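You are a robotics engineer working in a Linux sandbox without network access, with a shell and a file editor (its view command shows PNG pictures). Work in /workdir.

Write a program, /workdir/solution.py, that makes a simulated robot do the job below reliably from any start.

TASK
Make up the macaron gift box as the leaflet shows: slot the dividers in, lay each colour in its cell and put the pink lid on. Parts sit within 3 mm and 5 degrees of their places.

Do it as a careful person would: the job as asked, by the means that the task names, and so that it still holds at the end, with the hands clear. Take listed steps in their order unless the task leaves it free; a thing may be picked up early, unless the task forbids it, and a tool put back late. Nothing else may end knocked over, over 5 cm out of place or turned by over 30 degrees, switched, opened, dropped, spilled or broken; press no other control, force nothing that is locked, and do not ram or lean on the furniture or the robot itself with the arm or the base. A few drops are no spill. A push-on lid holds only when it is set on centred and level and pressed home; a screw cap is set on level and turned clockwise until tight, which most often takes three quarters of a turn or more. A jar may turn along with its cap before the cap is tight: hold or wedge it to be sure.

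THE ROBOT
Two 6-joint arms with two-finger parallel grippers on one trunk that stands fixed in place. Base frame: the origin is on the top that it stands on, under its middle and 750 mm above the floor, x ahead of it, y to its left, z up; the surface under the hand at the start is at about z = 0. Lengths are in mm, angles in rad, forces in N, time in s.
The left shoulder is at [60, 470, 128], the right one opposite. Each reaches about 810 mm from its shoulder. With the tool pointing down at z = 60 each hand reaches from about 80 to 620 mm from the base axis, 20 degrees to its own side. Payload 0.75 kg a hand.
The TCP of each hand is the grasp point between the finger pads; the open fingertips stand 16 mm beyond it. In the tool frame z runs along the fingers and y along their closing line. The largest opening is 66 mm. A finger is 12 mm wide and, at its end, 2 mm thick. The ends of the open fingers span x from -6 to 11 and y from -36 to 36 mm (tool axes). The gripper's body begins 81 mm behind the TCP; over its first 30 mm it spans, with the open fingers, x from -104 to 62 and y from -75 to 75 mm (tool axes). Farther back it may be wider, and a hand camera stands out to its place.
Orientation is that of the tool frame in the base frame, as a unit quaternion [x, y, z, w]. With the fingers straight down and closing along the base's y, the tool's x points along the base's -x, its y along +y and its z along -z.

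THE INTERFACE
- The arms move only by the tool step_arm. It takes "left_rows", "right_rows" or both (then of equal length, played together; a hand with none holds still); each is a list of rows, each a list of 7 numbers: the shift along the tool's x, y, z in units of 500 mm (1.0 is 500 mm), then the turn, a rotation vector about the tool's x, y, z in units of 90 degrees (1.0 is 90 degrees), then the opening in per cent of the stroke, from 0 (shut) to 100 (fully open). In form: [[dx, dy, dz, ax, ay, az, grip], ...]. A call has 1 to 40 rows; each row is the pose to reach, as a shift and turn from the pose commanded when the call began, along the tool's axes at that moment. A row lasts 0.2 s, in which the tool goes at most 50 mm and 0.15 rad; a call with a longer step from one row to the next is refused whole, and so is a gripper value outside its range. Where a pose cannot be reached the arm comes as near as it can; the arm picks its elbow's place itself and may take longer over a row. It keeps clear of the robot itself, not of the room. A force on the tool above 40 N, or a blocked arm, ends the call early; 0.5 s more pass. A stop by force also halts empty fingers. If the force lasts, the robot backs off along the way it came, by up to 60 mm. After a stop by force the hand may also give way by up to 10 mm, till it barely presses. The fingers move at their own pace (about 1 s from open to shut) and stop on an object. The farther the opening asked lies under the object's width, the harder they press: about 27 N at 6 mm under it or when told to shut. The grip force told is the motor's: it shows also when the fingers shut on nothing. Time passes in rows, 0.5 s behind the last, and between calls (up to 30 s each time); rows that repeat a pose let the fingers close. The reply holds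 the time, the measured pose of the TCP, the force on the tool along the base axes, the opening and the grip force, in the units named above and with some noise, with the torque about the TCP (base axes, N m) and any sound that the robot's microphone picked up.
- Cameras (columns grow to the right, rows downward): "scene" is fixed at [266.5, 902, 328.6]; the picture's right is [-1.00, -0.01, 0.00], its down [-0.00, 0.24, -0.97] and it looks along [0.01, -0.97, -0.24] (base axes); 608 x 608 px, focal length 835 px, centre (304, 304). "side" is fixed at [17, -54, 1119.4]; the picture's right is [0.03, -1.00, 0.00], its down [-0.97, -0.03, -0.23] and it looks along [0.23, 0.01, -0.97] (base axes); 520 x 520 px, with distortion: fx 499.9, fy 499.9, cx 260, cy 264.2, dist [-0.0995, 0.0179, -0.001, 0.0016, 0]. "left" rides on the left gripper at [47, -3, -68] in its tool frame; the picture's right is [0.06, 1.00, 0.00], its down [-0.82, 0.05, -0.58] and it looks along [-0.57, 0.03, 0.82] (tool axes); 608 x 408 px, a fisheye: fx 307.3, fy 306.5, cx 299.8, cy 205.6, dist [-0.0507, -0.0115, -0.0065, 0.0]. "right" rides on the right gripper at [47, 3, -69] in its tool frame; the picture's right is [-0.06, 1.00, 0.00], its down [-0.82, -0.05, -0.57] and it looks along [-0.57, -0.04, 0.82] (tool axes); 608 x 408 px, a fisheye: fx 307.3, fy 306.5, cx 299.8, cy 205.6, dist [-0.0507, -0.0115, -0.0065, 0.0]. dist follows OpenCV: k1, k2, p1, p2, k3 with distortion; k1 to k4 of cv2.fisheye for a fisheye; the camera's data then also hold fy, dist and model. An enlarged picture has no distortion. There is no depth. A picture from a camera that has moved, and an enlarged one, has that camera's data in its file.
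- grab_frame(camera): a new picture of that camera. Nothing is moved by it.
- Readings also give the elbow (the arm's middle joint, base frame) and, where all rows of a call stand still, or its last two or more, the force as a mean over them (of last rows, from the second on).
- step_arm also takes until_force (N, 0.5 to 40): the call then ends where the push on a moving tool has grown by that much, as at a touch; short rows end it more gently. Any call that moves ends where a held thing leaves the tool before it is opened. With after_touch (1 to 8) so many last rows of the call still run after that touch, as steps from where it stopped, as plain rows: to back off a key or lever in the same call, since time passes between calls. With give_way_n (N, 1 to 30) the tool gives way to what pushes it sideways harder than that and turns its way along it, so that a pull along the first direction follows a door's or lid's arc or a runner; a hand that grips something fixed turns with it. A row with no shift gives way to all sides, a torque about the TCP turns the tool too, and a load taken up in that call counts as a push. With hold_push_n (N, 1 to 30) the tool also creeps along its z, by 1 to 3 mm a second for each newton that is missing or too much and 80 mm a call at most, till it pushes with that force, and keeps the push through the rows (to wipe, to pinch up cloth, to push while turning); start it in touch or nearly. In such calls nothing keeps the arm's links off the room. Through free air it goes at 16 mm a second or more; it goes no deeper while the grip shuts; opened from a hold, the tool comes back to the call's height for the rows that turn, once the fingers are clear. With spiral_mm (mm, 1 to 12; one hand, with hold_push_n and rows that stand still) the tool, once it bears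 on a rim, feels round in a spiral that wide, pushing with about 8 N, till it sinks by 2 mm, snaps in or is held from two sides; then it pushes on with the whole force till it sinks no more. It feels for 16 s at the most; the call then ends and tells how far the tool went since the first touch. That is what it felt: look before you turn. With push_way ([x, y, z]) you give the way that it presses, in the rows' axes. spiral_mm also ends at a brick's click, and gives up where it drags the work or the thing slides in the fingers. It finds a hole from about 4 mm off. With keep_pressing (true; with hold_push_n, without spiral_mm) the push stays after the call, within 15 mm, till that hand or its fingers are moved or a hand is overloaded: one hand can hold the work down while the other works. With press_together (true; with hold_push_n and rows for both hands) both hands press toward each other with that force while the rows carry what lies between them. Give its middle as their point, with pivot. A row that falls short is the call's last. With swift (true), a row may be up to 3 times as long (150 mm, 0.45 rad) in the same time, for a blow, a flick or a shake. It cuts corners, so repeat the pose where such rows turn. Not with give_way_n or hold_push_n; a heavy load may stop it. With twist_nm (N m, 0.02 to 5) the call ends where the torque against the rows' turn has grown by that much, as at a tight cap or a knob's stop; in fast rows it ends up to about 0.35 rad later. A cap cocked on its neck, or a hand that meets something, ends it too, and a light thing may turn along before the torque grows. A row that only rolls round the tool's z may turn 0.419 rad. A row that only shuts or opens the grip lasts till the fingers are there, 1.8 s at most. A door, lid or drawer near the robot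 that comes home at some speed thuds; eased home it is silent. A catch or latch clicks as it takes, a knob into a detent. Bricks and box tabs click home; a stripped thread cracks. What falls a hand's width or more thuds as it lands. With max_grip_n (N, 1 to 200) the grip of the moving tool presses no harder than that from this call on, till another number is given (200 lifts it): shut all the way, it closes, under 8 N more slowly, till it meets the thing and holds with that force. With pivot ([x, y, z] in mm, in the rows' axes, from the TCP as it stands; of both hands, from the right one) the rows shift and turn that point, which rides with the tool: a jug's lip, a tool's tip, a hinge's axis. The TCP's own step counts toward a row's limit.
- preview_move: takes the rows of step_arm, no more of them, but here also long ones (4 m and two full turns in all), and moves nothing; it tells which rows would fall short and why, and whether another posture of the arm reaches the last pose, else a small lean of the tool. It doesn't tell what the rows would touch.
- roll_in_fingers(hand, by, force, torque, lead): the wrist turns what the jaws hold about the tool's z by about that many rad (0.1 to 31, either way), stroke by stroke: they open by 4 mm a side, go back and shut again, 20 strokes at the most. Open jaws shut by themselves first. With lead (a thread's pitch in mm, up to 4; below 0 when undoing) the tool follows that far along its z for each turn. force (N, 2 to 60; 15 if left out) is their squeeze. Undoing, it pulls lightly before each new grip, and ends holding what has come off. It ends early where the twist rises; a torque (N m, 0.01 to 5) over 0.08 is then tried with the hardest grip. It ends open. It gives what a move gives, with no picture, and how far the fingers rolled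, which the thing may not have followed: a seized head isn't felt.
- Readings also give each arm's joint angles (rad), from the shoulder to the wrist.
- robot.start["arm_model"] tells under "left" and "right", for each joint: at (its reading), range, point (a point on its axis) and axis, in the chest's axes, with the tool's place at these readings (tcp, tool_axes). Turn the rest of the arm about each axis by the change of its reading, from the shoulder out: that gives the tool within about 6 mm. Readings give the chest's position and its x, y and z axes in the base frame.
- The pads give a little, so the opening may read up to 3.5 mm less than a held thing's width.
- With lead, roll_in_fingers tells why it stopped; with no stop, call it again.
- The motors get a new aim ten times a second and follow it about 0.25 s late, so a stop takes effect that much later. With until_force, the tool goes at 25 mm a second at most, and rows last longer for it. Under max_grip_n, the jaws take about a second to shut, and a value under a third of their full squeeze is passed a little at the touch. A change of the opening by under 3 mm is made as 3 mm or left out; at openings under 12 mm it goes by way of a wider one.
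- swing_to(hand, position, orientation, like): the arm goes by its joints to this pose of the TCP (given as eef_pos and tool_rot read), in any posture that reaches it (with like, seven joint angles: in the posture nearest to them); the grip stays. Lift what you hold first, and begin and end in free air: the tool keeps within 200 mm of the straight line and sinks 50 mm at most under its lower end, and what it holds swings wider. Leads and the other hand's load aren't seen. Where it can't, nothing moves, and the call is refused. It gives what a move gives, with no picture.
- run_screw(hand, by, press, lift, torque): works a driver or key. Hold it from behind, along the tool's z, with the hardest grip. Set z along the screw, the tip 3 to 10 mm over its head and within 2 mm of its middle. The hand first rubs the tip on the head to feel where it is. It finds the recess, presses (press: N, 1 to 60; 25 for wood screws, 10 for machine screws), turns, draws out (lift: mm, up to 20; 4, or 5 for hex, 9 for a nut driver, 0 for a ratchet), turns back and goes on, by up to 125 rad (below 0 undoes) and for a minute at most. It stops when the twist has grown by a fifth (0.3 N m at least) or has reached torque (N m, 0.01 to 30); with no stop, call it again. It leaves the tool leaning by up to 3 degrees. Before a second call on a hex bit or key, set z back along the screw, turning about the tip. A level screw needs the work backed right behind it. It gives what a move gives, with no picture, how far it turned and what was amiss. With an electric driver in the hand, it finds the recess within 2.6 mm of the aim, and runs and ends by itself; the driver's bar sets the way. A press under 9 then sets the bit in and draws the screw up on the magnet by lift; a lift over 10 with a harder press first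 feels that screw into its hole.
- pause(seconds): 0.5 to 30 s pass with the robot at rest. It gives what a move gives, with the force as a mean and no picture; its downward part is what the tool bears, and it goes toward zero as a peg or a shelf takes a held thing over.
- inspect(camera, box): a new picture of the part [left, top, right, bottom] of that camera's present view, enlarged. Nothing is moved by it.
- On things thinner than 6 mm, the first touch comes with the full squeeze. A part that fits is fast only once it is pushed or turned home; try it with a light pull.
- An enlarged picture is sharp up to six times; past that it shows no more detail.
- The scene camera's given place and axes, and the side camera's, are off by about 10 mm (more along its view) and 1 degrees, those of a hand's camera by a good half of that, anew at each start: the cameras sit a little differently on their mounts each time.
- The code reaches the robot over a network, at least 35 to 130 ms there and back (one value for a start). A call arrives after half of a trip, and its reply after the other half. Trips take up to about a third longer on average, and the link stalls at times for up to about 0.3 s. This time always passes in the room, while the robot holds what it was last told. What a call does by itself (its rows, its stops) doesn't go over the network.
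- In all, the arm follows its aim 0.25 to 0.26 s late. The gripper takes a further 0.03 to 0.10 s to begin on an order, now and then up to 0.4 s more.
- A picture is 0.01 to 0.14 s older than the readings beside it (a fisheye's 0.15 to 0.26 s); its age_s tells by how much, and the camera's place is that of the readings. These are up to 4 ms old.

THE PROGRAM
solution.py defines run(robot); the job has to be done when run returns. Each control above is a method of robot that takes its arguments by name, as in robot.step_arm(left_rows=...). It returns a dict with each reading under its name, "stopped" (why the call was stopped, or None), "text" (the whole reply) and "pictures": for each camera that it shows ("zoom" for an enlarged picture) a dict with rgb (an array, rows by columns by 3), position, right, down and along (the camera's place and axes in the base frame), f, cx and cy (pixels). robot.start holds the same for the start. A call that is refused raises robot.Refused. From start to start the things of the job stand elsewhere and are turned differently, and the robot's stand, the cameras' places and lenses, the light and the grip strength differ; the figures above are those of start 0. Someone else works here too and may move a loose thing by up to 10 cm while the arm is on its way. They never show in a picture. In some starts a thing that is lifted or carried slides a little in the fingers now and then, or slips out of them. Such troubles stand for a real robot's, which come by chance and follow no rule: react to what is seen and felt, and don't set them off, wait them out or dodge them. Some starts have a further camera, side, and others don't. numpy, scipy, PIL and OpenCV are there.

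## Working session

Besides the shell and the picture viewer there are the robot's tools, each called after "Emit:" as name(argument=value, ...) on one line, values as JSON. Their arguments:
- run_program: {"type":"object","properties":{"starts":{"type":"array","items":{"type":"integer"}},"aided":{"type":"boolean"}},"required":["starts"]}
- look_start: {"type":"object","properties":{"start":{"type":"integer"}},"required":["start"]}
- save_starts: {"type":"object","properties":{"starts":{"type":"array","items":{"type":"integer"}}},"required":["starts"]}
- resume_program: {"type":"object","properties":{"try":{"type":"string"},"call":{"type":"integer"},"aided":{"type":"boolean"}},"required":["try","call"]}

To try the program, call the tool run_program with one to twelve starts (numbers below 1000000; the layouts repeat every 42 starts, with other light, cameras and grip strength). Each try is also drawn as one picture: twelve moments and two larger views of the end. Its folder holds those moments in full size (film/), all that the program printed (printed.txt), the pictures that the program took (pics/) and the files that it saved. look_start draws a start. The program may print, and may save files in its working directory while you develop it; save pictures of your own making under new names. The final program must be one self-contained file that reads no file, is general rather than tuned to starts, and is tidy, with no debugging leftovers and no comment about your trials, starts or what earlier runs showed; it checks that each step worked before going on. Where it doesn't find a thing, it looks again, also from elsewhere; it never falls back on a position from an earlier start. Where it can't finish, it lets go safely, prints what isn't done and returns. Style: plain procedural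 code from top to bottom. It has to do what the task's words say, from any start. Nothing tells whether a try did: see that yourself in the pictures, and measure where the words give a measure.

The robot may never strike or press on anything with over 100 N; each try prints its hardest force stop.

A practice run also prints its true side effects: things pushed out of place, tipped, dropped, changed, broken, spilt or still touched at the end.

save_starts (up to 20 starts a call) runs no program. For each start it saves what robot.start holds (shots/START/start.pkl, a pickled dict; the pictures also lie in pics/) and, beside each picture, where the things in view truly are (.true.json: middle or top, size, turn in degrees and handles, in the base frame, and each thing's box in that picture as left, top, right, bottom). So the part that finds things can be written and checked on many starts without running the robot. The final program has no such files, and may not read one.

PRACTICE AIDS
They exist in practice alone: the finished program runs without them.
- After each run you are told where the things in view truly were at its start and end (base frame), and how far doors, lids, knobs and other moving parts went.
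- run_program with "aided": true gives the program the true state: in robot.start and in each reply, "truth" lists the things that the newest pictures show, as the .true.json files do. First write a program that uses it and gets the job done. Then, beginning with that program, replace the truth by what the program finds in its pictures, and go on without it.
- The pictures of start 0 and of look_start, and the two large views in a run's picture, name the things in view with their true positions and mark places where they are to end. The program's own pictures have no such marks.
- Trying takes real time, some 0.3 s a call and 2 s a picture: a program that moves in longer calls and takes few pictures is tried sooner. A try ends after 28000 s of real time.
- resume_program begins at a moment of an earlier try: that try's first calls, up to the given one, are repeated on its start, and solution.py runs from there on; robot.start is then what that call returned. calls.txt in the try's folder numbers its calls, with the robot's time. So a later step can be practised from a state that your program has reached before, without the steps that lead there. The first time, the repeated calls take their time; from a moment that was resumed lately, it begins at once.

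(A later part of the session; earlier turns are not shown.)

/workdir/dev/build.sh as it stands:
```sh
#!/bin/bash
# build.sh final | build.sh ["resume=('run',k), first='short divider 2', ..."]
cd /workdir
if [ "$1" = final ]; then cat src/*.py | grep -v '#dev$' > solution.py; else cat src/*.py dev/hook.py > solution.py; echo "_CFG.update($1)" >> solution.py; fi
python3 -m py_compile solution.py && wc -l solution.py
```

```bash
cd /workdir && cat src/z_run.py src/d_arms.py
```

```text
# ---------------------------------------------------------------- the job

def set_up(robot):
    """Starts afresh, with the things that are yet to be found far under the table."""
    for store in (arms, things, sightings):
        store.clear()
    room.update(wall=-570, reach=UPRIGHT_REACH, watcher='left', post=None)
    for hand in HANDS:
        set_up_arm(robot, hand)
    add_thing('trunk', trunk_shape(), frame(TRUNK_FOOT))
    add_thing('box', box_shape(), UNSEEN)
    add_thing('lid', lid_shape(), UNSEEN)
    add_thing('rack', rack_shape(), UNSEEN)
    for row, name in enumerate(SEATS):
        shape = divider_shape(48.5, [0], False) if row else divider_shape(98.5, [-50, 0, 50], True)
        add_thing(name, shape, UNSEEN @ frame((0, 48 - 32 * row, 8)), 'rack')
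    for name, cell in MACARONS.items():
        add_thing(name, macaron_shape(PLAN[cell]), UNSEEN)
    add_thing('black macaron', macaron_shape(FINGER), UNSEEN)


def look_round(robot, anew):
    """Calibrates both arms on the things, and notes where the macarons seem to be."""
    if anew:
        sightings.clear()
    find_wall(survey(robot, 'right', ['box', 'rack', 'lid']))
    views = survey(robot, 'left', ['box'])
    for name in [name for name in things if 'macaron' in name]:
        place(name, (candidates(views, name) + [UNSEEN])[0])
        NOTE('spot', name, things[name]['pose'][:3, 3])  #dev


def withdraw(robot):
    """Lifts both hands off the work, and draws the empty ones back. A box in the hand is set down."""
    for hand in sorted(HANDS, key=lambda hand: things[hand]['pose'][2, 3]):
        if arms[hand]['load'] == 'box':
            put_back(robot, hand)
        if arms[hand]['load']:
            rise(robot, hand, 85, 10)
        else:
            lift_off(robot, hand)
            park(robot, hand)


def leave(robot, anew):
    """Puts back what the hands still hold, and takes them clear of the work."""
    withdraw(robot)
    for hand in HANDS:
        if arms[hand]['load']:
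            put_back(robot, hand)
            park(robot, hand)


def attempt(robot, step, *arguments):
    """Does a step, and begins it anew with a fresh look where something goes wrong. Returns whether it is done."""
    for number in range(7):
        try:
            if number:
                withdraw(robot)
            step(robot, number > 0, *arguments)
            return True
        except (RuntimeError, ValueError, IndexError, cv2.error, robot.Refused) as trouble:
            print(f'Trouble: {trouble}.')
            NOTE('TROUBLE', trouble, '' if type(trouble) is RuntimeError else _tb.format_exc())  #dev
    return False


def run(robot):
    set_up(robot)
    steps = [('finding the things', look_round)]
    steps += [(f'the {name}', slot_in, name) for name in SEATS]
    steps += [(f'the {name}', lay_macaron, name) for name in MACARONS]
    steps += [(f'the last look at the {name}', lay_macaron, name) for name in MACARONS]
    steps += [('the last look at the dividers', check_dividers), ('the lid', put_lid_on)]
    while steps and attempt(robot, *steps[0][1:]):
        steps.pop(0)
    attempt(robot, leave)
    steps = steps[:1]  #dev
    print('Not done: ' + ', '.join(step[0] for step in steps) + '.' if steps else 'The gift box is made up.')

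# ---------------------------------------------------------------- the arms

HAND_CORNERS = [(30, 78, -85), (30, -78, -85), (-30, 78, -85), (-30, -78, -85),
                (-135, 0, -150), (-104, 40, -85), (-104, -40, -85), (70, 0, -70)]
HAND_PLANES = solid(HAND_CORNERS + [(x, y, -200) for x, y, _ in HAND_CORNERS], FINGER)['planes']


def set_up_arm(robot, hand):
    """Takes an arm's joints and its camera's nominal mount from what the robot tells at the start."""
    model = robot.start['arm_model'][hand]
    joints = [index for index, axis in enumerate(model['axis']) if np.any(axis)]
    axes = np.array(model['axis'], float)[joints]
    chest = np.array(robot.start['chest position'])
    tool = frame(chest + model['tcp'], Rotation.from_matrix(np.transpose(model['tool_axes'])).as_rotvec())
    mount = inverse(tool) @ camera_pose(robot.start['pictures'][hand])
    angles = np.array(model['at'])[joints]
    arms[hand] = dict(axes=axes / np.linalg.norm(axes, axis=1)[:, None], limits=np.array(model['range'])[joints],
                      points=chest + np.array(model['point'])[joints], first_angles=angles, first_tool=tool,
                      mount=mount, errors=np.zeros(16), angles=angles, moves=10, opening=FULL_GAP, load=None,
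                      gap=robot.start[hand + '_finger_gap'], white=np.ones(3, np.float32), balks=[])
    arms[hand]['command'] = angles + 0.85 * droop(hand, angles)
    add_thing(hand, hand_shape(), tool)
    for side in (-1, 1):
        add_thing(f'{hand} finger {side}', finger_shape(side), tool, hand)
    note_hand(hand)


def read_tool(hand, angles):
    """The tool's pose as the robot reads it at these joint angles, and its Jacobian."""
    arm, pose, axes, points = arms[hand], np.eye(4), [], []
    for axis, point, turn in zip(arm['axes'], arm['points'], angles - arm['first_angles']):
        axes.append(pose[:3, :3] @ axis)
        points.append(apply(pose, point))
        joint = frame(turn=axis * turn)
        joint[:3, 3] = point - joint[:3, :3] @ point
        pose = pose @ joint
    pose = pose @ arm['first_tool']
    return pose, np.c_[np.cross(axes, pose[:3, 3] - points), axes].T


def true_tool(hand, angles, errors=None):
    """The same with the arm's errors: joint offsets, sag, and a misfit at the hand."""
    errors = arms[hand]['errors'] if errors is None else errors
    sag = np.r_[0, errors[6:10], 0] * read_tool(hand, angles)[1][2] / 500
    pose, jacobian = read_tool(hand, angles + errors[:6] + sag)
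    return pose @ frame(errors[10:13], errors[13:]), jacobian


def droop(hand, angles):
    """How far the commands have to lead the joints to bear the arm's own weight."""
    levers = read_tool(hand, angles)[1][2] / 500
    return np.array([0, 0.028 * levers[1] - 0.01 * levers[2], 0.015 * levers[2], 0, 0, 0])


def solve(hand, target, angles, kinematics=true_tool):
    """The joint angles near the given ones that bring the tool to a pose, or None."""
    for _ in range(30):
        pose, jacobian = kinematics(hand, angles)
        miss = difference(pose, target)
        if np.abs(miss * (1, 1, 1, 200, 200, 200)).max() < 0.01:
            return angles
        step = np.linalg.lstsq(jacobian, miss, rcond=1e-7)[0]
        angles = angles + step / max(1, np.abs(step).max() / 0.4)
    return None


def other_hand(hand):
    return HANDS[1 - HANDS.index(hand)]


def shoulder(hand):
    return arms[hand]['points'][1]


def bearing(hand, point):
    """The heading from an arm's shoulder to a point."""
    return np.arctan2(point[1] - shoulder(hand)[1], point[0] - shoulder(hand)[0])


def trunk_room(target):
    """The room between a hand at this pose and the trunk."""
    points = outline('trunk', inverse(target) @ things['trunk']['pose'])
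    return (HAND_PLANES[:, :3] @ points.T + HAND_PLANES[:, 3:]).max(0).min()


def posture(hand, target):
    """The joint angles for a tool pose, with the elbow up; None if that is not well within reach and off the trunk."""
    arm = arms[hand]
    wrist = apply(target, (0, 0, -200))
    if not 130 < np.linalg.norm((wrist - shoulder(hand))[:2]) < np.linalg.norm(wrist - shoulder(hand)) + 1 < 597:
        return None
    outward = bearing(hand, wrist)
    seed = np.array([outward, 0.3, 1.3, 0, 1.5, wrap(outward - heading_of(target) + np.pi)])
    angles = solve(hand, target, seed * (arm['axes'][0, 2], 1, 1, 1, 1, arm['axes'][0, 2]))
    if angles is None:
        return None
    angles = wrap(angles)
    inside = np.all((angles > arm['limits'][:, 0] + 0.05) & (angles < arm['limits'][:, 1] - 0.05))
    return angles if inside and angles[2] > 0.33 and angles[4] > 0.3 and trunk_room(target) > 12 else None


def elbow_jut(hand, angles):
    """How much nearer than is safe an elbow comes to the wall on the right."""
    arm = arms[hand]
    swing, tilt = (frame(turn=arm['axes'][joint] * (angles - arm['first_angles'])[joint]) for joint in (0, 1))
    elbow = shoulder(hand) + apply(swing @ tilt, arm['points'][2] - shoulder(hand))
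    return max(0, room['wall'] + 93 - elbow[1])


def off_the_wall(hand, angles):
    """The same joint angles, or ones with the hand so much farther out that the elbow clears the wall."""
    pose = true_tool(hand, angles)[0]
    outward = upright((0, 0, 0), bearing(hand, pose[:3, 3]))[:3, 0]
    while elbow_jut(hand, angles) > 0:
        pose = frame((0.5 + elbow_jut(hand, angles) / 2) * outward) @ pose
        angles, before = solve(hand, pose, angles), angles
        if angles is None:
            return before
    return angles


def crowding(target):
    """How far a hand at this pose juts toward the leaflet at the table's back, the trunk or an arm's foot."""
    corners = apply(target, HAND_CORNERS)
    x, y, z = corners.T
    leaflet = np.minimum(np.minimum(x - 0.5 * z - 430, 300 - np.abs(y)), 320 - z)
    feet = min(np.linalg.norm((corners[:4] - shoulder(hand))[:, :2], axis=1).min() for hand in HANDS)
    return max(0, leaflet.max(), (110 - np.hypot(x, y)).max(), 110 - feet)


def reachable(hand, targets):
    return all(posture(hand, target) is not None for target in targets)


def easiest(hand, options, costs=None):
    """Of several options, each a list of tool poses, the index of the one that the arm reaches most easily."""
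    rated = []
    for index, option in enumerate(options):
        postures = [posture(hand, target) for target in option]
        if all(angles is not None for angles in postures):
            rolls = [arms[hand]['angles'][5]] + [angles[5] for angles in postures]
            effort = np.abs(np.diff(rolls)).sum() + 10 * max(0, np.abs(rolls[1:]).max() - 2.4)
            squeeze = sum(map(crowding, option)) + max(elbow_jut(hand, angles) for angles in postures) / 3
            balks = sum(np.linalg.norm(difference(pose, target) * (1, 1, 0, 100, 100, 100)) < 30
                        for pose in arms[hand]['balks'] for target in option)
            rated.append((effort + squeeze + 30 * balks + (costs[index] if costs else 0), index))
    require(rated, f'the {hand} hand does not reach its work')
    return min(rated)[1]


def note_hand(hand):
    """Puts the hand, its fingers and its load where the newest readings say."""
    tool = true_tool(hand, arms[hand]['angles'])[0]
    place(hand, tool)
    for side in (-1, 1):
        things[f'{hand} finger {side}']['pose'] = tool @ frame((0, side * arms[hand]['gap'] / 2, 0))


def note_readings(reply):
    for hand, arm in arms.items():
        pose = frame(reply[hand + '_eef_pos'], Rotation.from_quat(reply[hand + '_tool_rot']).as_rotvec())
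        seed = np.delete(reply[hand + '_joint angles'], 2)
        angles = solve(hand, pose, seed, read_tool)
        arm.update(angles=seed if angles is None else angles, gap=reply[hand + '_finger_gap'])
        note_hand(hand)


def check_load(hand, reply):
    """Ends the attempt if what a hand held has slipped out."""
    name = arms[hand]['load']
    if name and ('left the tool' in (reply['stopped'] or '') or arms[hand]['gap'] < things[name]['width'] / 2):
        arms[hand]['load'] = things[name]['on'] = None
        raise RuntimeError(f'the {name} slipped out of the fingers')


def drive(robot, hand, commands, **limits):
    """Sends joint commands as rows. Returns whether all of them ran to their end."""
    arm = arms[hand]
    for first in range(0, len(commands), 40):
        back = inverse(read_tool(hand, arm['command'])[0])
        rows = [twist(back @ read_tool(hand, command)[0]) / np.repeat((500, np.pi / 2), 3)
                for command in commands[first:first + 40]]
        rows = [row.tolist() + [float(np.clip(100 * arm['opening'] / FULL_GAP, 0, 100))] for row in rows]
        reply = robot.step_arm(**{hand + '_rows': rows}, **limits)
        note_readings(reply)
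        arm['command'] = commands[first:first + 40][-1]
        cut_short = reply['stopped'] or f'{hand} hand out of reach' in reply['text']
        if cut_short:
            NOTE('cut short', hand, reply['stopped'], reply['text'][-420:-130] if not reply['stopped'] else '')  #dev
            arm.update(command=arm['angles'] + 0.5 * droop(hand, arm['angles']), moves=0)
        check_load(hand, reply)
        if cut_short:
            arm['balks'].append(things[hand]['pose'])
            return False
    return True


def move(robot, hand, target, pace=35, touching=False, **limits):
    """Moves the tool along a straight line, by at most pace mm a row. Returns whether it went all the way.

    Friction leaves each joint some play behind its command, so the command leads it by that much.
    Where the joints come to rest corrects the known command, unless the tool is touching something.
    """
    arm, goal = arms[hand], posture(hand, target)
    if goal is None:
        NOTE('no posture', hand, target[:3, 3], heading_of(target))  #dev
        return False
    start, origin = arm['angles'], things[hand]['pose'][:3, 3]
    distance = np.linalg.norm(target[:3, 3] - origin)
    turn = np.linalg.norm(difference(things[hand]['pose'], target)[3:])
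    count = int(1.3 * max(distance / pace, turn / 0.1, np.abs(goal - start).max() / 0.1)) + 1
    shares = np.arange(1, count + 1) / count
    angles, commands = start, [arm['command']]
    for share in shares - 0.5 * np.sin(2 * np.pi * shares) / (2 * np.pi):
        between = start + share * (goal - start)
        pose = true_tool(hand, between)[0]
        pose[:3, 3] = origin + share * (target[:3, 3] - origin)
        previous, angles = angles, solve(hand, pose, between)
        angles = off_the_wall(hand, between if angles is None else angles)
        command = angles + droop(hand, angles) + PLAY * np.clip((angles - previous) * count / 0.002, -1, 1)
        step = difference(read_tool(hand, commands[-1])[0], read_tool(hand, command)[0])
        parts = int(max(np.linalg.norm(step[:3]) / 46, np.linalg.norm(step[3:]) / 0.135)) + 1
        commands += list(np.linspace(commands[-1], command, parts + 1)[1:])
    if not drive(robot, hand, commands[1:] + commands[-1:], **limits):
        return False
    if not touching:
        arm['moves'] += 1
        arm['command'] = arm['command'] - max(0.06, 0.7 / arm['moves']) * np.clip(angles - arm['angles'], -0.02, 0.02)
    ERR(hand, angles, touching, distance)  #dev
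    return True


def settle(robot, hand, target, tolerance=(0.8, 1.2), pace=20):
    """Moves in free air, and corrects until the tool is within a tolerance sideways and in height."""
    for _ in range(6):
        if not move(robot, hand, target, pace):
            return False
        miss = difference(things[hand]['pose'], target)
        if np.linalg.norm(miss[:2]) < tolerance[0] and abs(miss[2]) < tolerance[1] and np.abs(miss[3:]).max() < 0.008:
            break
    return True


def set_fingers(robot, hand, opening, force=200):
    """Opens or shuts the fingers while the arm stands still. Returns the gap at which they stop."""
    arms[hand]['opening'] = opening
    drive(robot, hand, [arms[hand]['command']] * 3, max_grip_n=force)
    for _ in range(6):
        gap = arms[hand]['gap']
        drive(robot, hand, [arms[hand]['command']])
        if abs(arms[hand]['gap'] - gap) < 0.3:
            break
    return arms[hand]['gap']


def rise(robot, hand, height, pace=20):
    """Lifts the fingertips to a height, and draws them inward where that is out of reach."""
    pose = things[hand]['pose']
    climb = height - apply(pose, FINGERTIP)[2]
    outward = upright((0, 0, 0), bearing(hand, pose[:3, 3]))[:3, 0]
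    for inward in range(0, 200, 10):
        target = frame(np.array((0, 0, climb)) - inward * outward) @ pose
        if climb > 1 and posture(hand, target) is not None:
            return move(robot, hand, target, pace)
    return climb <= 1


def travel(robot, hand, target, height=75, pace=35):
    """Goes to a pose without letting the fingertips sink under a height on the way.

    The lid goes round the leaflet: it is drawn in toward the shoulder before it crosses the table.
    """
    rise(robot, hand, height)
    above = raised(target, max(0, height - apply(target, FINGERTIP)[2]))
    for end in (things[hand]['pose'], above):
        if arms[hand]['load'] == 'lid' and end[0, 3] > 360:
            outward = (end[:3, 3] - shoulder(hand)) * (1, 1, 0)
            move(robot, hand, frame(outward * (330 - end[0, 3]) / outward[0]) @ end, pace)
    if above[2, 3] > target[2, 3] + 3 and posture(hand, above) is not None:
        move(robot, hand, above, pace)
    return move(robot, hand, target, pace)


def park(robot, hand):
    """Draws a hand back to its own side of the table."""
    target = pointing(shoulder(hand) * (0, 0.9, 0) + (290, 0, 190), 0)
    if np.linalg.norm(difference(things[hand]['pose'], target)[:3]) > 30:
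        travel(robot, hand, target, 110)
```

```bash
cd /workdir && sed -n 125,290p src/f_handling.py
```

```text
def room_round(points, spaces):
    """How far some points are from the nearest thing on a map of the free room."""
    return spaces[tuple(((points[:, :2] - GRID[0, 0]) / 4).round().astype(int).T)].min()


def leant_over(name, face, slant):
    """A thing's pose just over the table's origin, turned so that one face looks upward by a slant or more."""
    hinge = np.cross(face, (0, 0, 1))
    turn = max(0, slant - np.arctan2(face[2], np.linalg.norm(hinge))) * hinge / (np.linalg.norm(hinge) + 1e-9)
    pose = frame(turn=turn) @ frame(-middle_of(name)) @ things[name]['pose']
    return raised(pose, 2 - outline(name, pose)[:, 2].min())


def lay_flat(robot, name, spaces, slant):
    """Lays a held thing down on a free spot. One that is held on edge is leant over, so that it sinks onto its face."""
    hand, face = things[name]['on'], things[name]['pose'][:3, np.ptp(outline(name, frame()), axis=0).argmin()]
    leant = max((leant_over(name, side * face, slant) for side in (1, -1)),
                key=lambda pose: apply(tool_for(name, pose), HAND_CORNERS)[:, 2].min())

    def drawback(pose):
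        distance = np.linalg.norm((pose[:3, 3] - shoulder(hand))[:2])
        return distance / 20 + max(0, distance - 520) / 2 - min(45, room_round(outline(name, pose), spaces))

    poses = [upright((x, y, 0), heading) @ leant for x, y, heading in
             product(range(120, 420, 30), range(-270, 280, 30), np.arange(8) * np.pi / 4)]
    tools = [tool_for(name, pose) for pose in sorted(poses, key=drawback)[:120]]
    costs = [rank / 10 + 5 * max(0, 8 - finger_space(name, tool, FULL_GAP / 2)) for rank, tool in enumerate(tools)]
    tool = tools[easiest(hand, [[raised(tool, 60), tool] for tool in tools], costs)]
    NOTE('tip over', name, tool[:3, 3], tool[2, :3], round(finger_space(name, tool, 33)), round(room_round(outline(name, tool @ inverse(things[hand]['pose']) @ things[name]['pose']), spaces)))  #dev
    require(travel(robot, hand, raised(tool, 25), pace=20), f'there is no place to lay the {name} down')
    move(robot, hand, tool, 6, touching=True)
    let_go(robot, name, arms[hand]['gap'] + 10)


def clearance(tool, other):
    """The room between two hands."""
    low, high = np.array((-135, -78, -200)), np.array((70, 78, -50))
    points = np.stack(np.meshgrid(*np.linspace(low, high, 5).T), -1).reshape(-1, 3)
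    points = apply(inverse(other) @ tool, np.r_[points, [(0, 36, 16), (0, -36, 16)]])
    return np.linalg.norm(points - np.clip(points, low, high), axis=1).min()


def post_watcher(robot, hand, work):
    """Puts the other hand where it sees the box from a corner, clear of a hand's working pose."""
    box, watcher = things['box']['pose'], other_hand(hand)
    aims = [box @ turn @ upright((0, 0, 0), corner) for corner in (0.6, 0.85, -0.85, -0.6) for turn in HALF_TURNS]
    posts = [pointing(apply(aim, (-back, 0, 90)), heading_of(aim), 0.3) for aim in aims for back in (240, 280, 320)]
    costs = [max(0, 50 - clearance(post, work)) + np.linalg.norm((post - box)[:3, 3]) / 100 for post in posts]
    post = posts[easiest(watcher, [[post] for post in posts], costs)]
    if np.abs(difference(things[watcher]['pose'], post) * (1, 1, 1, 200, 200, 200)).max() > 20:
        if clearance(things[hand]['pose'], post) < 150:
            park(robot, hand)
        travel(robot, watcher, post, 100)
    room.update(watcher=watcher, post=None)


def watch(robot, name, slack, least=0.55):
    """Lets the watching camera measure where a thing is against the box. Returns whether it saw both.

    The box tells where that camera truly is, which is kept for its next pictures from the same post.
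    """
    watcher, unsure = room['watcher'], (12, 12, 12, 0.03, 0.03, 0.04)
    if room['post'] is not None:
        place(watcher, room['post'])
        unsure = (5, 5, 1, 0.005, 0.005, 0.03)
    view = enlarged_view(robot, watcher, apply(things['box']['pose'], (0, 0, 25)), 130)
    box, share = fit(view, 'box', unsure, along=[name])
    NOTE('watch box', round(share, 2), difference(things['box']['pose'], box) * (1, 1, 1, 57.3, 57.3, 57.3))  #dev
    if share < 0.55:
        return False
    change = things['box']['pose'] @ inverse(box)
    room['post'] = change @ things[watcher]['pose']
    place(watcher, room['post'])
    return refine(dict(view, pose=change @ view['pose']), name, slack, least)


# ---------------------------------------------------------------- the box

UPRIGHT_REACH, LEANING_REACH = 562, 610


def stretch(box, hand):
    """How far an arm has to reach for its remaining work in a box that stands at a pose."""
    aside = 50 if any(things[name]['on'] != 'box' for name in SEATS) else 0
    spots = [cell + (0,) for cell in PLAN] if hand == 'left' else [(-aside, 0, 0), (aside, 0, 0)]
    return np.linalg.norm((apply(box, spots) - shoulder(hand))[:, :2], axis=1).max()


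def leeway(box, left_reach):
    """How far a box may shift and still be within the reach of both arms, with room for the hands by the trunk."""
    nearest = np.linalg.norm(apply(box, [cell + (0,) for cell in PLAN])[:, :2], axis=1).min()
    return min(left_reach - stretch(box, 'left'), UPRIGHT_REACH - stretch(box, 'right'), nearest - 112)


def empty_cells():
    return [cell for cell in PLAN if cell not in map(cell_round, MACARONS)]


def places_for_box(spaces):
    """Free places where both arms reach the box, the best first. The less the left hand has to lean, the better."""
    now = things['box']['pose']
    footprint = list(product(np.linspace(-106, 106, 27), np.linspace(-56, 56, 15), [0]))
    rated = []
    for x, y, heading in product(range(170, 330, 10), range(-90, 100, 5), np.arange(0, np.pi, np.pi / 18)):
        pose = nearest_turn(upright((x, y, 0), heading), now, 2)
        spare = leeway(pose, LEANING_REACH)
        free = room_round(apply(pose, footprint), spaces)
        if free > 4 and spare > 2:
            cramp = max(0, 30 - free) + max(0, 12 - free) + max(0, 22 - spare) + max(0, 10 - spare)
            reach = max(535, stretch(pose, 'left'), stretch(pose, 'right') + 15)
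            way = np.abs(difference(now, pose)) @ (0.01, 0.01, 0, 0, 0, 2)
            rated.append((cramp + reach / 2 + max(0, stretch(pose, 'left') - 545) * 0.7 + way, pose))
    return [pose for _, pose in sorted(rated, key=lambda entry: entry[0])]


def plan_box_move(hands, spaces):
    """One of some hands, its grip on a long wall beside an empty cell, and a better place for the box."""
    now = things['box']['pose']
    grips = [pointing((x, 50.5 * np.sign(y), RIM - 13), heading) for x, y in empty_cells() for heading in (0, np.pi)]
    for goal in places_for_box(spaces)[:60:10]:
        for hand in hands:
            plans = [(hand, grip, goal @ turn) for grip in grips for turn in HALF_TURNS]
            options = [[raised(now @ grip, 55), raised(end @ grip, 55)] for _, grip, end in plans]
            if any(reachable(hand, option) for option in options):
                return plans[easiest(hand, options, [abs(grip[0, 3]) / 20 for _, grip, _ in plans])]
    raise RuntimeError('the box cannot be brought within reach')


def bring_box_within_reach(robot):
    """Carries the box by a wall to where both arms reach into it, unless they do already or it is full."""
    if leeway(things['box']['pose'], room['reach']) > 0 or not empty_cells():
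        return
    hands = sorted((hand for hand in HANDS if not arms[hand]['load']),
                   key=lambda hand: np.linalg.norm(things['box']['pose'][:3, 3] - shoulder(hand)))
    park(robot, other_hand(hands[0]))
    hand, grip, goal = plan_box_move(hands, free_room(robot, hands[0], family('box')))
    NOTE('box move', hand, things['box']['pose'][:3, 3], goal[:3, 3], np.degrees(heading_of(goal)).round(), stretch(goal, 'left'))  #dev
    room['reach'] = np.clip(stretch(goal, 'left') + 25, UPRIGHT_REACH, LEANING_REACH)
    park(robot, other_hand(hand))
    take(robot, hand, 'box', grip, lambda: look(robot, hand, 'box'), 22, 200, (0.7, 5))
    rise(robot, hand, 55, 10)
    carry(robot, 'box', raised(goal, 42), 20)
    carry(robot, 'box', raised(goal, -1), 8)
    let_go(robot, 'box', 22)
    find(robot, hand, 'box')
    require(leeway(things['box']['pose'], room['reach']) > 0, 'the box is still out of reach')


# ---------------------------------------------------------------- the dividers

SEATS = {'long divider': upright((0, 0, FLOOR), 0), 'short divider 1': upright((0, 0, FLOOR), np.pi / 2),
         'short divider 2': upright((50, 0, FLOOR), np.pi / 2), 'short divider 3': upright((-50, 0, FLOOR), np.pi / 2)}
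DIVIDER_GRIP = pointing((-22, 0, DIVIDER_HEIGHT - 11), 0)


def pitched(name, seat, inboard, height, slope):
    """A divider's pose in the box: its near end so far from the wall and over the rim, its far end higher by slope."""
    half = half_length(name)
    near_end = frame((inboard - half - 0.5, 0, RIM - FLOOR + height), (0, -slope / (2 * half), 0))
    return seat @ near_end @ frame((half, 0, 0))


def end_heights(name):
    """How high a divider's two lower corners are over the box's floor."""
```

```bash
cd /workdir && cp -r src old/src_048 && dev/build.sh "drop=dict(names=['macaron'], near=(20,150))" && ls runs | tail -3
```

```text
2059 solution.py
047_start85
047_start88
047_start90
```

Emit:
run_program(starts=[79,85,133,71,88,90])

```text
start 79: the program ran to its end; ended at 1830 s after 925 calls; force stops 0; side effects: none; picture: runs/048_start79/film.png
truly, at the start (base frame, mm): gift box middle [284.0, -92.0, 13.0], turned -7.0 degrees; long divider middle [319.0, -336.0, 20.0], turned -82.0 degrees; short divider middle [224.0, -349.0, 20.0], turned -82.0 degrees; short divider middle [256.0, -345.0, 20.0], turned -82.0 degrees; short divider middle [287.0, -341.0, 20.0], turned -82.0 degrees; red macaron middle [253.0, 171.0, 17.0], turned -118.0 degrees; orange macaron middle [283.0, 72.0, 17.0], turned -81.0 degrees; blue macaron middle [223.0, 270.0, 17.0], turned -44.0 degrees; beige macaron middle [154.0, 141.0, 17.0], turned -7.0 degrees; blue macaron middle [219.0, 107.0, 17.0], turned -107.0 degrees; beige macaron middle [287.0, 236.0, 17.0], turned -70.0 degrees; red macaron middle [318.0, 137.0, 17.0], turned -33.0 degrees; orange macaron middle [188.0, 205.0, 17.0], turned 4.0 degrees; gift box lid middle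 [515.0, -387.0, 26.0], turned 100.0 degrees; black macaron middle [352.0, 202.0, 17.0], turned -118.0 degrees; square tray middle [253.0, 171.0, 6.0], turned -118.0 degrees
truly, at the end (base frame, mm): gift box middle [204.0, -50.0, 13.0], turned -11.0 degrees; long divider middle [204.0, -51.0, 16.0], turned 169.0 degrees; short divider middle [155.0, -41.0, 16.0], turned -101.0 degrees; short divider middle [253.0, -60.0, 16.0], turned -101.0 degrees; short divider middle [204.0, -50.0, 16.0], turned 79.0 degrees; red macaron middle [126.0, -61.0, 17.0], turned 95.0 degrees; orange macaron middle [174.0, -69.0, 17.0], turned -14.0 degrees; blue macaron middle [224.0, -80.0, 17.0], turned -36.0 degrees; beige macaron middle [273.0, -89.0, 17.0], turned -32.0 degrees; blue macaron middle [135.0, -11.0, 17.0], turned 66.0 degrees; beige macaron middle [184.0, -21.0, 17.0], turned -99.0 degrees; red macaron middle [233.0, -30.0, 17.0], turned -18.0 degrees; orange macaron middle [283.0, -40.0, 17.0], turned 41.0 degrees; gift box lid middle [204.0, -51.0, 32.0], turned 169.0 degrees; divider rack middle [273.0, -342.0, 8.0], turned -82.0 degrees; black macaron middle [352.0, 202.0, 17.0], turned -118.0 degrees
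Trouble: the long divider slipped out of the fingers.
Trouble: the fingers did not get down to the long divider.
Trouble: the blue macaron 1 slipped out of the fingers.
Trouble: the beige macaron 1 slipped out of the fingers.
Trouble: the red macaron 1 slipped out of the fingers.
Trouble: the orange macaron 1 slipped out of the fingers.
Trouble: the orange macaron 1 slipped out of the fingers.
Trouble: the red macaron 2 slipped out of the fingers.
Trouble: the orange macaron 2 slipped out of the fingers.
Trouble: the orange macaron 2 slipped out of the fingers.
Trouble: the blue macaron 2 slipped out of the fingers.
Trouble: the beige macaron 2 slipped out of the fingers.
The gift box is made up.

start 85: the program ran to its end; ended at 1530 s after 786 calls; force stops 0; side effects: none; picture: runs/048_start85/film.png
truly, at the start (base frame, mm): gift box middle [445.0, -43.0, 13.0], turned 111.0 degrees; long divider middle [316.0, -350.0, 20.0], turned -80.0 degrees; short divider middle [221.0, -367.0, 20.0], turned -80.0 degrees; short divider middle [253.0, -362.0, 20.0], turned -80.0 degrees; short divider middle [284.0, -356.0, 20.0], turned -80.0 degrees; red macaron middle [303.0, 245.0, 17.0], turned -95.0 degrees; orange macaron middle [370.0, 167.0, 17.0], turned -58.0 degrees; blue macaron middle [237.0, 324.0, 17.0], turned -21.0 degrees; beige macaron middle [225.0, 178.0, 17.0], turned 16.0 degrees; blue macaron middle [298.0, 173.0, 17.0], turned -84.0 degrees; beige macaron middle [309.0, 318.0, 17.0], turned -47.0 degrees; red macaron middle [376.0, 240.0, 17.0], turned -10.0 degrees; orange macaron middle [231.0, 251.0, 17.0], turned 27.0 degrees; gift box lid middle [450.0, -351.0, 26.0], turned -80.0 degrees; square tray middle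 [303.0, 245.0, 6.0], turned -95.0 degrees; black macaron middle [382.0, 312.0, 17.0], turned -95.0 degrees
truly, at the end (base frame, mm): gift box middle [223.0, -1.0, 13.0], turned -180.0 degrees; long divider middle [223.0, -1.0, 16.0], turned 0.0 degrees; short divider middle [173.0, -1.0, 16.0], turned 90.0 degrees; short divider middle [273.0, -1.0, 16.0], turned -90.0 degrees; short divider middle [223.0, -1.0, 16.0], turned -90.0 degrees; red macaron middle [248.0, 24.0, 17.0], turned -99.0 degrees; orange macaron middle [198.0, -26.0, 17.0], turned -45.0 degrees; blue macaron middle [148.0, 24.0, 17.0], turned 62.0 degrees; beige macaron middle [198.0, 24.0, 17.0], turned 82.0 degrees; blue macaron middle [248.0, -26.0, 17.0], turned 74.0 degrees; beige macaron middle [299.0, -26.0, 17.0], turned 156.0 degrees; red macaron middle [148.0, -25.0, 17.0], turned -138.0 degrees; orange macaron middle [299.0, 25.0, 17.0], turned -166.0 degrees; gift box lid middle [224.0, -1.0, 32.0], turned 0.0 degrees; divider rack middle [269.0, -359.0, 8.0], turned -80.0 degrees; black macaron middle [382.0, 312.0, 17.0], turned -95.0 degrees
Trouble: the blue macaron 1 slipped out of the fingers.
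Trouble: the beige macaron 1 slipped out of the fingers.
Trouble: the red macaron 1 slipped out of the fingers.
Trouble: the orange macaron 1 is no longer where it was.
Trouble: the orange macaron 1 slipped out of the fingers.
Trouble: the red macaron 2 slipped out of the fingers.
Trouble: the red macaron 2 slipped out of the fingers.
Trouble: the orange macaron 2 slipped out of the fingers.
Trouble: the blue macaron 2 slipped out of the fingers.
Trouble: the beige macaron 2 slipped out of the fingers.
The gift box is made up.

start 133: the program ran to its end; ended at 1779 s after 846 calls; force stops 0; side effects: none; picture: runs/048_start133/film.png
truly, at the start (base frame, mm): gift box middle [208.0, -128.0, 13.0], turned -16.0 degrees; long divider middle [322.0, -335.0, 20.0], turned -70.0 degrees; short divider middle [232.0, -369.0, 20.0], turned -70.0 degrees; short divider middle [262.0, -358.0, 20.0], turned -70.0 degrees; short divider middle [292.0, -347.0, 20.0], turned -70.0 degrees; red macaron middle [396.0, 158.0, 17.0], turned -81.0 degrees; orange macaron middle [479.0, 97.0, 17.0], turned -44.0 degrees; blue macaron middle [313.0, 220.0, 17.0], turned -7.0 degrees; beige macaron middle [335.0, 75.0, 17.0], turned 30.0 degrees; blue macaron middle [407.0, 86.0, 17.0], turned -70.0 degrees; beige macaron middle [385.0, 230.0, 17.0], turned -33.0 degrees; red macaron middle [468.0, 169.0, 17.0], turned 4.0 degrees; orange macaron middle [324.0, 147.0, 17.0], turned 41.0 degrees; gift box lid middle [537.0, -359.0, 26.0], turned 142.0 degrees; square tray middle [396.0, 158.0, 6.0], turned -81.0 degrees; divider rack middle [277.0, -352.0, 8.0], turned -70.0 degrees
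truly, at the end (base frame, mm): gift box middle [201.0, 8.0, 13.0], turned -51.0 degrees; long divider middle [201.0, 8.0, 16.0], turned -51.0 degrees; short divider middle [170.0, 47.0, 16.0], turned 39.0 degrees; short divider middle [233.0, -31.0, 16.0], turned 39.0 degrees; short divider middle [201.0, 8.0, 16.0], turned 39.0 degrees; red macaron middle [135.0, 51.0, 17.0], turned 160.0 degrees; orange macaron middle [269.0, -35.0, 17.0], turned -72.0 degrees; blue macaron middle [173.0, 82.0, 17.0], turned 1.0 degrees; beige macaron middle [230.0, -66.0, 17.0], turned -25.0 degrees; blue macaron middle [199.0, -27.0, 17.0], turned -115.0 degrees; beige macaron middle [204.0, 43.0, 17.0], turned -92.0 degrees; red macaron middle [237.0, 5.0, 17.0], turned 28.0 degrees; orange macaron middle [165.0, 12.0, 17.0], turned 16.0 degrees; gift box lid middle [201.0, 7.0, 32.0], turned -51.0 degrees; divider rack middle [279.0, -351.0, 8.0], turned -70.0 degrees; black macaron middle [457.0, 241.0, 17.0], turned -81.0 degrees
Trouble: the blue macaron 1 slipped out of the fingers.
Trouble: the beige macaron 1 slipped out of the fingers.
Trouble: the red macaron 1 slipped out of the fingers.
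Trouble: the orange macaron 1 slipped out of the fingers.
Trouble: the red macaron 2 slipped out of the fingers.
Trouble: the orange macaron 2 slipped out of the fingers.
Trouble: the blue macaron 2 slipped out of the fingers.
Trouble: the beige macaron 2 slipped out of the fingers.
The gift box is made up.

start 71: the program ran to its end; ended at 1638 s after 822 calls; force stops 0; side effects: none; picture: runs/048_start71/film.png
truly, at the start (base frame, mm): gift box middle [227.0, -93.0, 13.0], turned 93.0 degrees; long divider middle [311.0, -336.0, 20.0], turned -101.0 degrees; short divider middle [217.0, -318.0, 20.0], turned -101.0 degrees; short divider middle [249.0, -324.0, 20.0], turned -101.0 degrees; short divider middle [280.0, -330.0, 20.0], turned -101.0 degrees; red macaron middle [249.0, 205.0, 17.0], turned -54.0 degrees; orange macaron middle [351.0, 190.0, 17.0], turned -17.0 degrees; blue macaron middle [147.0, 221.0, 17.0], turned 20.0 degrees; beige macaron middle [233.0, 103.0, 17.0], turned 57.0 degrees; blue macaron middle [292.0, 146.0, 17.0], turned -43.0 degrees; beige macaron middle [206.0, 264.0, 17.0], turned -6.0 degrees; red macaron middle [308.0, 248.0, 17.0], turned 31.0 degrees; orange macaron middle [190.0, 162.0, 17.0], turned 68.0 degrees; gift box lid middle [455.0, -236.0, 26.0], turned 111.0 degrees; square tray middle [249.0, 205.0, 6.0], turned -54.0 degrees; black macaron middle [265.0, 307.0, 17.0], turned -54.0 degrees
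truly, at the end (base frame, mm): gift box middle [242.0, -41.0, 13.0], turned 19.0 degrees; long divider middle [242.0, -41.0, 16.0], turned -161.0 degrees; short divider middle [289.0, -25.0, 16.0], turned -71.0 degrees; short divider middle [194.0, -57.0, 16.0], turned -71.0 degrees; short divider middle [242.0, -41.0, 16.0], turned -71.0 degrees; red macaron middle [227.0, -73.0, 17.0], turned -71.0 degrees; orange macaron middle [179.0, -90.0, 17.0], turned -171.0 degrees; blue macaron middle [211.0, -25.0, 17.0], turned 93.0 degrees; beige macaron middle [163.0, -41.0, 17.0], turned 49.0 degrees; blue macaron middle [321.0, -40.0, 17.0], turned 39.0 degrees; beige macaron middle [274.0, -57.0, 17.0], turned 109.0 degrees; red macaron middle [304.0, 7.0, 17.0], turned -51.0 degrees; orange macaron middle [257.0, -10.0, 17.0], turned 15.0 degrees; gift box lid middle [241.0, -41.0, 32.0], turned -161.0 degrees; black macaron middle [265.0, 308.0, 17.0], turned -54.0 degrees; divider rack middle [266.0, -327.0, 8.0], turned -101.0 degrees
Trouble: the blue macaron 1 slipped out of the fingers.
Trouble: the beige macaron 1 slipped out of the fingers.
Trouble: the red macaron 1 slipped out of the fingers.
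Trouble: the orange macaron 1 slipped out of the fingers.
Trouble: the red macaron 2 is no longer where it was.
Trouble: the red macaron 2 slipped out of the fingers.
Trouble: the orange macaron 2 slipped out of the fingers.
Trouble: the blue macaron 2 slipped out of the fingers.
Trouble: the beige macaron 2 slipped out of the fingers.
The gift box is made up.

start 88: the program ran to its end; ended at 1304 s after 705 calls; force stops 0; side effects: none; picture: runs/048_start88/film.png
truly, at the start (base frame, mm): gift box middle [266.0, -76.0, 13.0], turned 4.0 degrees; long divider middle [195.0, -304.0, 20.0], turned -123.0 degrees; short divider middle [114.0, -252.0, 20.0], turned -123.0 degrees; short divider middle [141.0, -269.0, 20.0], turned -123.0 degrees; short divider middle [168.0, -287.0, 20.0], turned -123.0 degrees; red macaron middle [188.0, 229.0, 17.0], turned -95.0 degrees; orange macaron middle [254.0, 150.0, 17.0], turned -58.0 degrees; blue macaron middle [122.0, 309.0, 17.0], turned -21.0 degrees; beige macaron middle [109.0, 163.0, 17.0], turned 16.0 degrees; blue macaron middle [181.0, 157.0, 17.0], turned -84.0 degrees; beige macaron middle [195.0, 302.0, 17.0], turned -47.0 degrees; red macaron middle [261.0, 222.0, 17.0], turned -10.0 degrees; orange macaron middle [116.0, 236.0, 17.0], turned 27.0 degrees; gift box lid middle [433.0, -368.0, 26.0], turned -108.0 degrees; black macaron middle [268.0, 295.0, 17.0], turned -95.0 degrees; square tray middle [188.0, 229.0, 6.0], turned -95.0 degrees
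truly, at the end (base frame, mm): gift box middle [215.0, -4.0, 13.0], turned 0.0 degrees; long divider middle [215.0, -4.0, 16.0], turned 0.0 degrees; short divider middle [165.0, -4.0, 16.0], turned -90.0 degrees; short divider middle [264.0, -4.0, 16.0], turned -90.0 degrees; short divider middle [215.0, -5.0, 16.0], turned -90.0 degrees; red macaron middle [240.0, 21.0, 17.0], turned -115.0 degrees; orange macaron middle [289.0, 20.0, 17.0], turned -35.0 degrees; blue macaron middle [240.0, -30.0, 17.0], turned -110.0 degrees; beige macaron middle [190.0, 20.0, 17.0], turned -94.0 degrees; blue macaron middle [140.0, 21.0, 17.0], turned -68.0 degrees; beige macaron middle [290.0, -28.0, 17.0], turned 76.0 degrees; red macaron middle [139.0, -29.0, 17.0], turned 38.0 degrees; orange macaron middle [190.0, -30.0, 17.0], turned -132.0 degrees; gift box lid middle [215.0, -5.0, 32.0], turned 0.0 degrees; black macaron middle [268.0, 295.0, 17.0], turned -95.0 degrees; divider rack middle [154.0, -278.0, 8.0], turned -123.0 degrees
Trouble: the blue macaron 1 slipped out of the fingers.
Trouble: the beige macaron 1 slipped out of the fingers.
Trouble: the red macaron 1 slipped out of the fingers.
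Trouble: the orange macaron 1 slipped out of the fingers.
Trouble: the red macaron 2 slipped out of the fingers.
Trouble: the orange macaron 2 slipped out of the fingers.
Trouble: the blue macaron 2 slipped out of the fingers.
Trouble: the beige macaron 2 slipped out of the fingers.
The gift box is made up.

start 90: the program ran to its end; ended at 2237 s after 1176 calls; force stops 0; side effects: none; picture: runs/048_start90/film.png
truly, at the start (base frame, mm): gift box middle [395.0, -51.0, 13.0], turned -90.0 degrees; long divider middle [283.0, -223.0, 20.0], turned -89.0 degrees; short divider middle [187.0, -224.0, 20.0], turned -89.0 degrees; short divider middle [219.0, -223.0, 20.0], turned -89.0 degrees; short divider middle [251.0, -223.0, 20.0], turned -89.0 degrees; red macaron middle [230.0, 236.0, 17.0], turned -103.0 degrees; orange macaron middle [284.0, 148.0, 17.0], turned -66.0 degrees; blue macaron middle [176.0, 324.0, 17.0], turned -29.0 degrees; beige macaron middle [142.0, 182.0, 17.0], turned 8.0 degrees; blue macaron middle [213.0, 165.0, 17.0], turned -92.0 degrees; beige macaron middle [247.0, 307.0, 17.0], turned -55.0 degrees; red macaron middle [301.0, 219.0, 17.0], turned -18.0 degrees; orange macaron middle [159.0, 253.0, 17.0], turned 19.0 degrees; gift box lid middle [488.0, -355.0, 26.0], turned -101.0 degrees; divider rack middle [235.0, -223.0, 8.0], turned -89.0 degrees; black macaron middle [318.0, 290.0, 17.0], turned -103.0 degrees
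truly, at the end (base frame, mm): gift box middle [425.0, 163.0, 19.0], turned -131.0 degrees; long divider middle [425.0, 163.0, 22.0], turned 49.0 degrees; short divider middle [392.0, 125.0, 22.0], turned -41.0 degrees; short divider middle [458.0, 201.0, 22.0], turned -41.0 degrees; short divider middle [421.0, 108.0, 31.0], turned -13.0 degrees; red macaron middle [395.0, 84.0, 20.0], turned 116.0 degrees; orange macaron middle [436.0, 136.0, 20.0], turned 41.0 degrees; blue macaron middle [463.0, 166.0, 20.0], turned 44.0 degrees; beige macaron middle [494.0, 203.0, 20.0], turned 26.0 degrees; blue macaron middle [354.0, 124.0, 26.0], turned -39.0 degrees; beige macaron middle [392.0, 161.0, 26.0], turned -32.0 degrees; red macaron middle [425.0, 201.0, 26.0], turned 86.0 degrees; orange macaron middle [458.0, 238.0, 26.0], turned 97.0 degrees; gift box lid middle [488.0, -355.0, 26.0], turned -101.0 degrees; black macaron middle [326.0, 395.0, 17.0], turned -76.0 degrees; square tray middle [272.0, 307.0, 6.0], turned -76.0 degrees
Trouble: the blue macaron 1 slipped out of the fingers.
Trouble: the beige macaron 1 slipped out of the fingers.
Trouble: the red macaron 1 slipped out of the fingers.
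Trouble: the orange macaron 1 slipped out of the fingers.
Trouble: the red macaron 2 slipped out of the fingers.
Trouble: the red macaron 2 slipped out of the fingers.
Trouble: the orange macaron 2 slipped out of the fingers.
Trouble: the fingers did not get down to the orange macaron 2.
Trouble: the blue macaron 2 slipped out of the fingers.
Trouble: the beige macaron 2 slipped out of the fingers.
Trouble: the beige macaron 2 slipped out of the fingers.
Trouble: the red macaron 2 is not in the middle of its cell.
Trouble: the fingers did not get down to the red macaron 2.
Trouble: the fingers did not get down to the red macaron 2.
Trouble: the red macaron 2 slipped out of the fingers.
Trouble: the fingers did not get down to the red macaron 2.
Trouble: the fingers did not get down to the red macaron 2.
Trouble: the red macaron 2 is not in the middle of its cell.
Not done: the last look at the red macaron 2.
```

```bash
cd /workdir && grep -n -E "TROUBLE|tip over|plan|box move|PRACTICE|cut short|dividers|no posture" runs/048_start90/notes.txt | cut -c1-260
```

```text
19:[49] box move right [395.28 -52.9   -0.72] [210.  10.   0.] 0.0 534.8308517653035
103:[213] PRACTICE DROP blue macaron 1
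104:[214] cut short left the held thing left the tool 
105:[214] TROUBLE the blue macaron 1 slipped out of the fingers 
125:[259] PRACTICE DROP beige macaron 1
126:[260] cut short left the held thing left the tool 
127:[260] TROUBLE the beige macaron 1 slipped out of the fingers 
147:[307] PRACTICE DROP red macaron 1
148:[308] cut short left the held thing left the tool 
149:[308] TROUBLE the red macaron 1 slipped out of the fingers 
152:[327] plan [1.   0.01 0.  ] [ 0.  0. -1.] 46.39898752877173 [-1] -1 [35.67 58.29 12.32]
156:[336] tip over red macaron 1 [389.94  85.45  36.59] [ 0.13 -0.   -0.99] 20 50
176:[387] PRACTICE DROP orange macaron 1
177:[388] cut short left the held thing left the tool 
178:[388] TROUBLE the orange macaron 1 slipped out of the fingers 
198:[433] PRACTICE DROP red macaron 2
199:[434] cut short left the held thing left the tool 
200:[434] TROUBLE the red macaron 2 slipped out of the fingers 
203:[453] plan [-0.27  0.92  0.28] [ 0.  0. -1.] 48.81070736394082 [-1] -1 [-12.01 139.44   3.87]
207:[463] cut short left stopped in row 9 (left hand): the held thing left the tool; the commanded pose is now the measured one 
208:[463] TROUBLE the red macaron 2 slipped out of the fingers 
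228:[509] PRACTICE DROP orange macaron 2
229:[510] cut short left the held thing left the tool 
230:[510] TROUBLE the orange macaron 2 slipped out of the fingers 
233:[529] plan [ 1.   -0.01  0.  ] [0. 0. 5.] 46.39833085252255 [110] 110 [ 20.26 -28.82   8.28]
237:[538] tip over orange macaron 2 [389.38  87.13  41.41] [ 0.02  0.02 -1.  ] 25 50
243:[560] TROUBLE the fingers did not get down to the orange macaron 2 
269:[623] PRACTICE DROP blue macaron 2
270:[624] cut short left the held thing left the tool 
271:[624] TROUBLE the blue macaron 2 slipped out of the fingers 
291:[670] PRACTICE DROP beige macaron 2
292:[671] cut short left the held thing left the tool 
293:[671] TROUBLE the beige macaron 2 slipped out of the fingers 
297:[691] plan [0.99 0.14 0.  ] [ 0.  0. -1.] 45.99745577353198 [-1] -1 [19.32 60.35 13.19]
301:[700] tip over beige macaron 2 [390.96  85.84  36.32] [ 0.16 -0.01 -0.99] 20 50
310:[730] cut short left stopped in row 8 (left hand): the held thing left the tool; the commanded pose is now the measured one 
311:[730] TROUBLE the beige macaron 2 slipped out of the fingers 
370:[874] TROUBLE the red macaron 2 is not in the middle of its cell 
373:[893] plan [ 0.64  0.75 -0.18] [ 0. -0.  5.] 48.19666077224548 [151] 128 [-75.78 -24.12   1.79]
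376:[898] TROUBLE the fingers did not get down to the red macaron 2 
379:[918] plan [ 0.98 -0.06 -0.2 ] [0. 0. 5.] 48.394812327520626 [91] 85 [-69.17 -30.91   6.52]
382:[923] TROUBLE the fingers did not get down to the red macaron 2 
385:[943] plan [-0.25  0.61  0.75] [0. 0. 5.] 46.04746765196217 [146] 135 [-80.26 -38.74  12.02]
389:[957] TROUBLE the red macaron 2 slipped out of the fingers 
393:[976] plan [0.63 0.67 0.39] [ 0.  0. -1.] 48.49685649636348 [155] 112 [-69.28 -32.63   6.18]
397:[990] tip over red macaron 2 [391.44  91.59  36.69] [-0.03  0.02 -1.  ] 20 50
400:[1012] plan [-1.    0.06  0.  ] [ 0.  0. -1.] 46.32588474512352 [-1] -1 [198.64 220.64  19.  ]
403:[1017] TROUBLE the fingers did not get down to the red macaron 2 
406:[1053] plan [-0.96 -0.25 -0.15] [0. 0. 5.] 48.00421953644178 [140] 139 [-77.29 -33.98   3.39]
409:[1058] TROUBLE the fingers did not get down to the red macaron 2 
441:[1165] TROUBLE the red macaron 2 is not in the middle of its cell 
```

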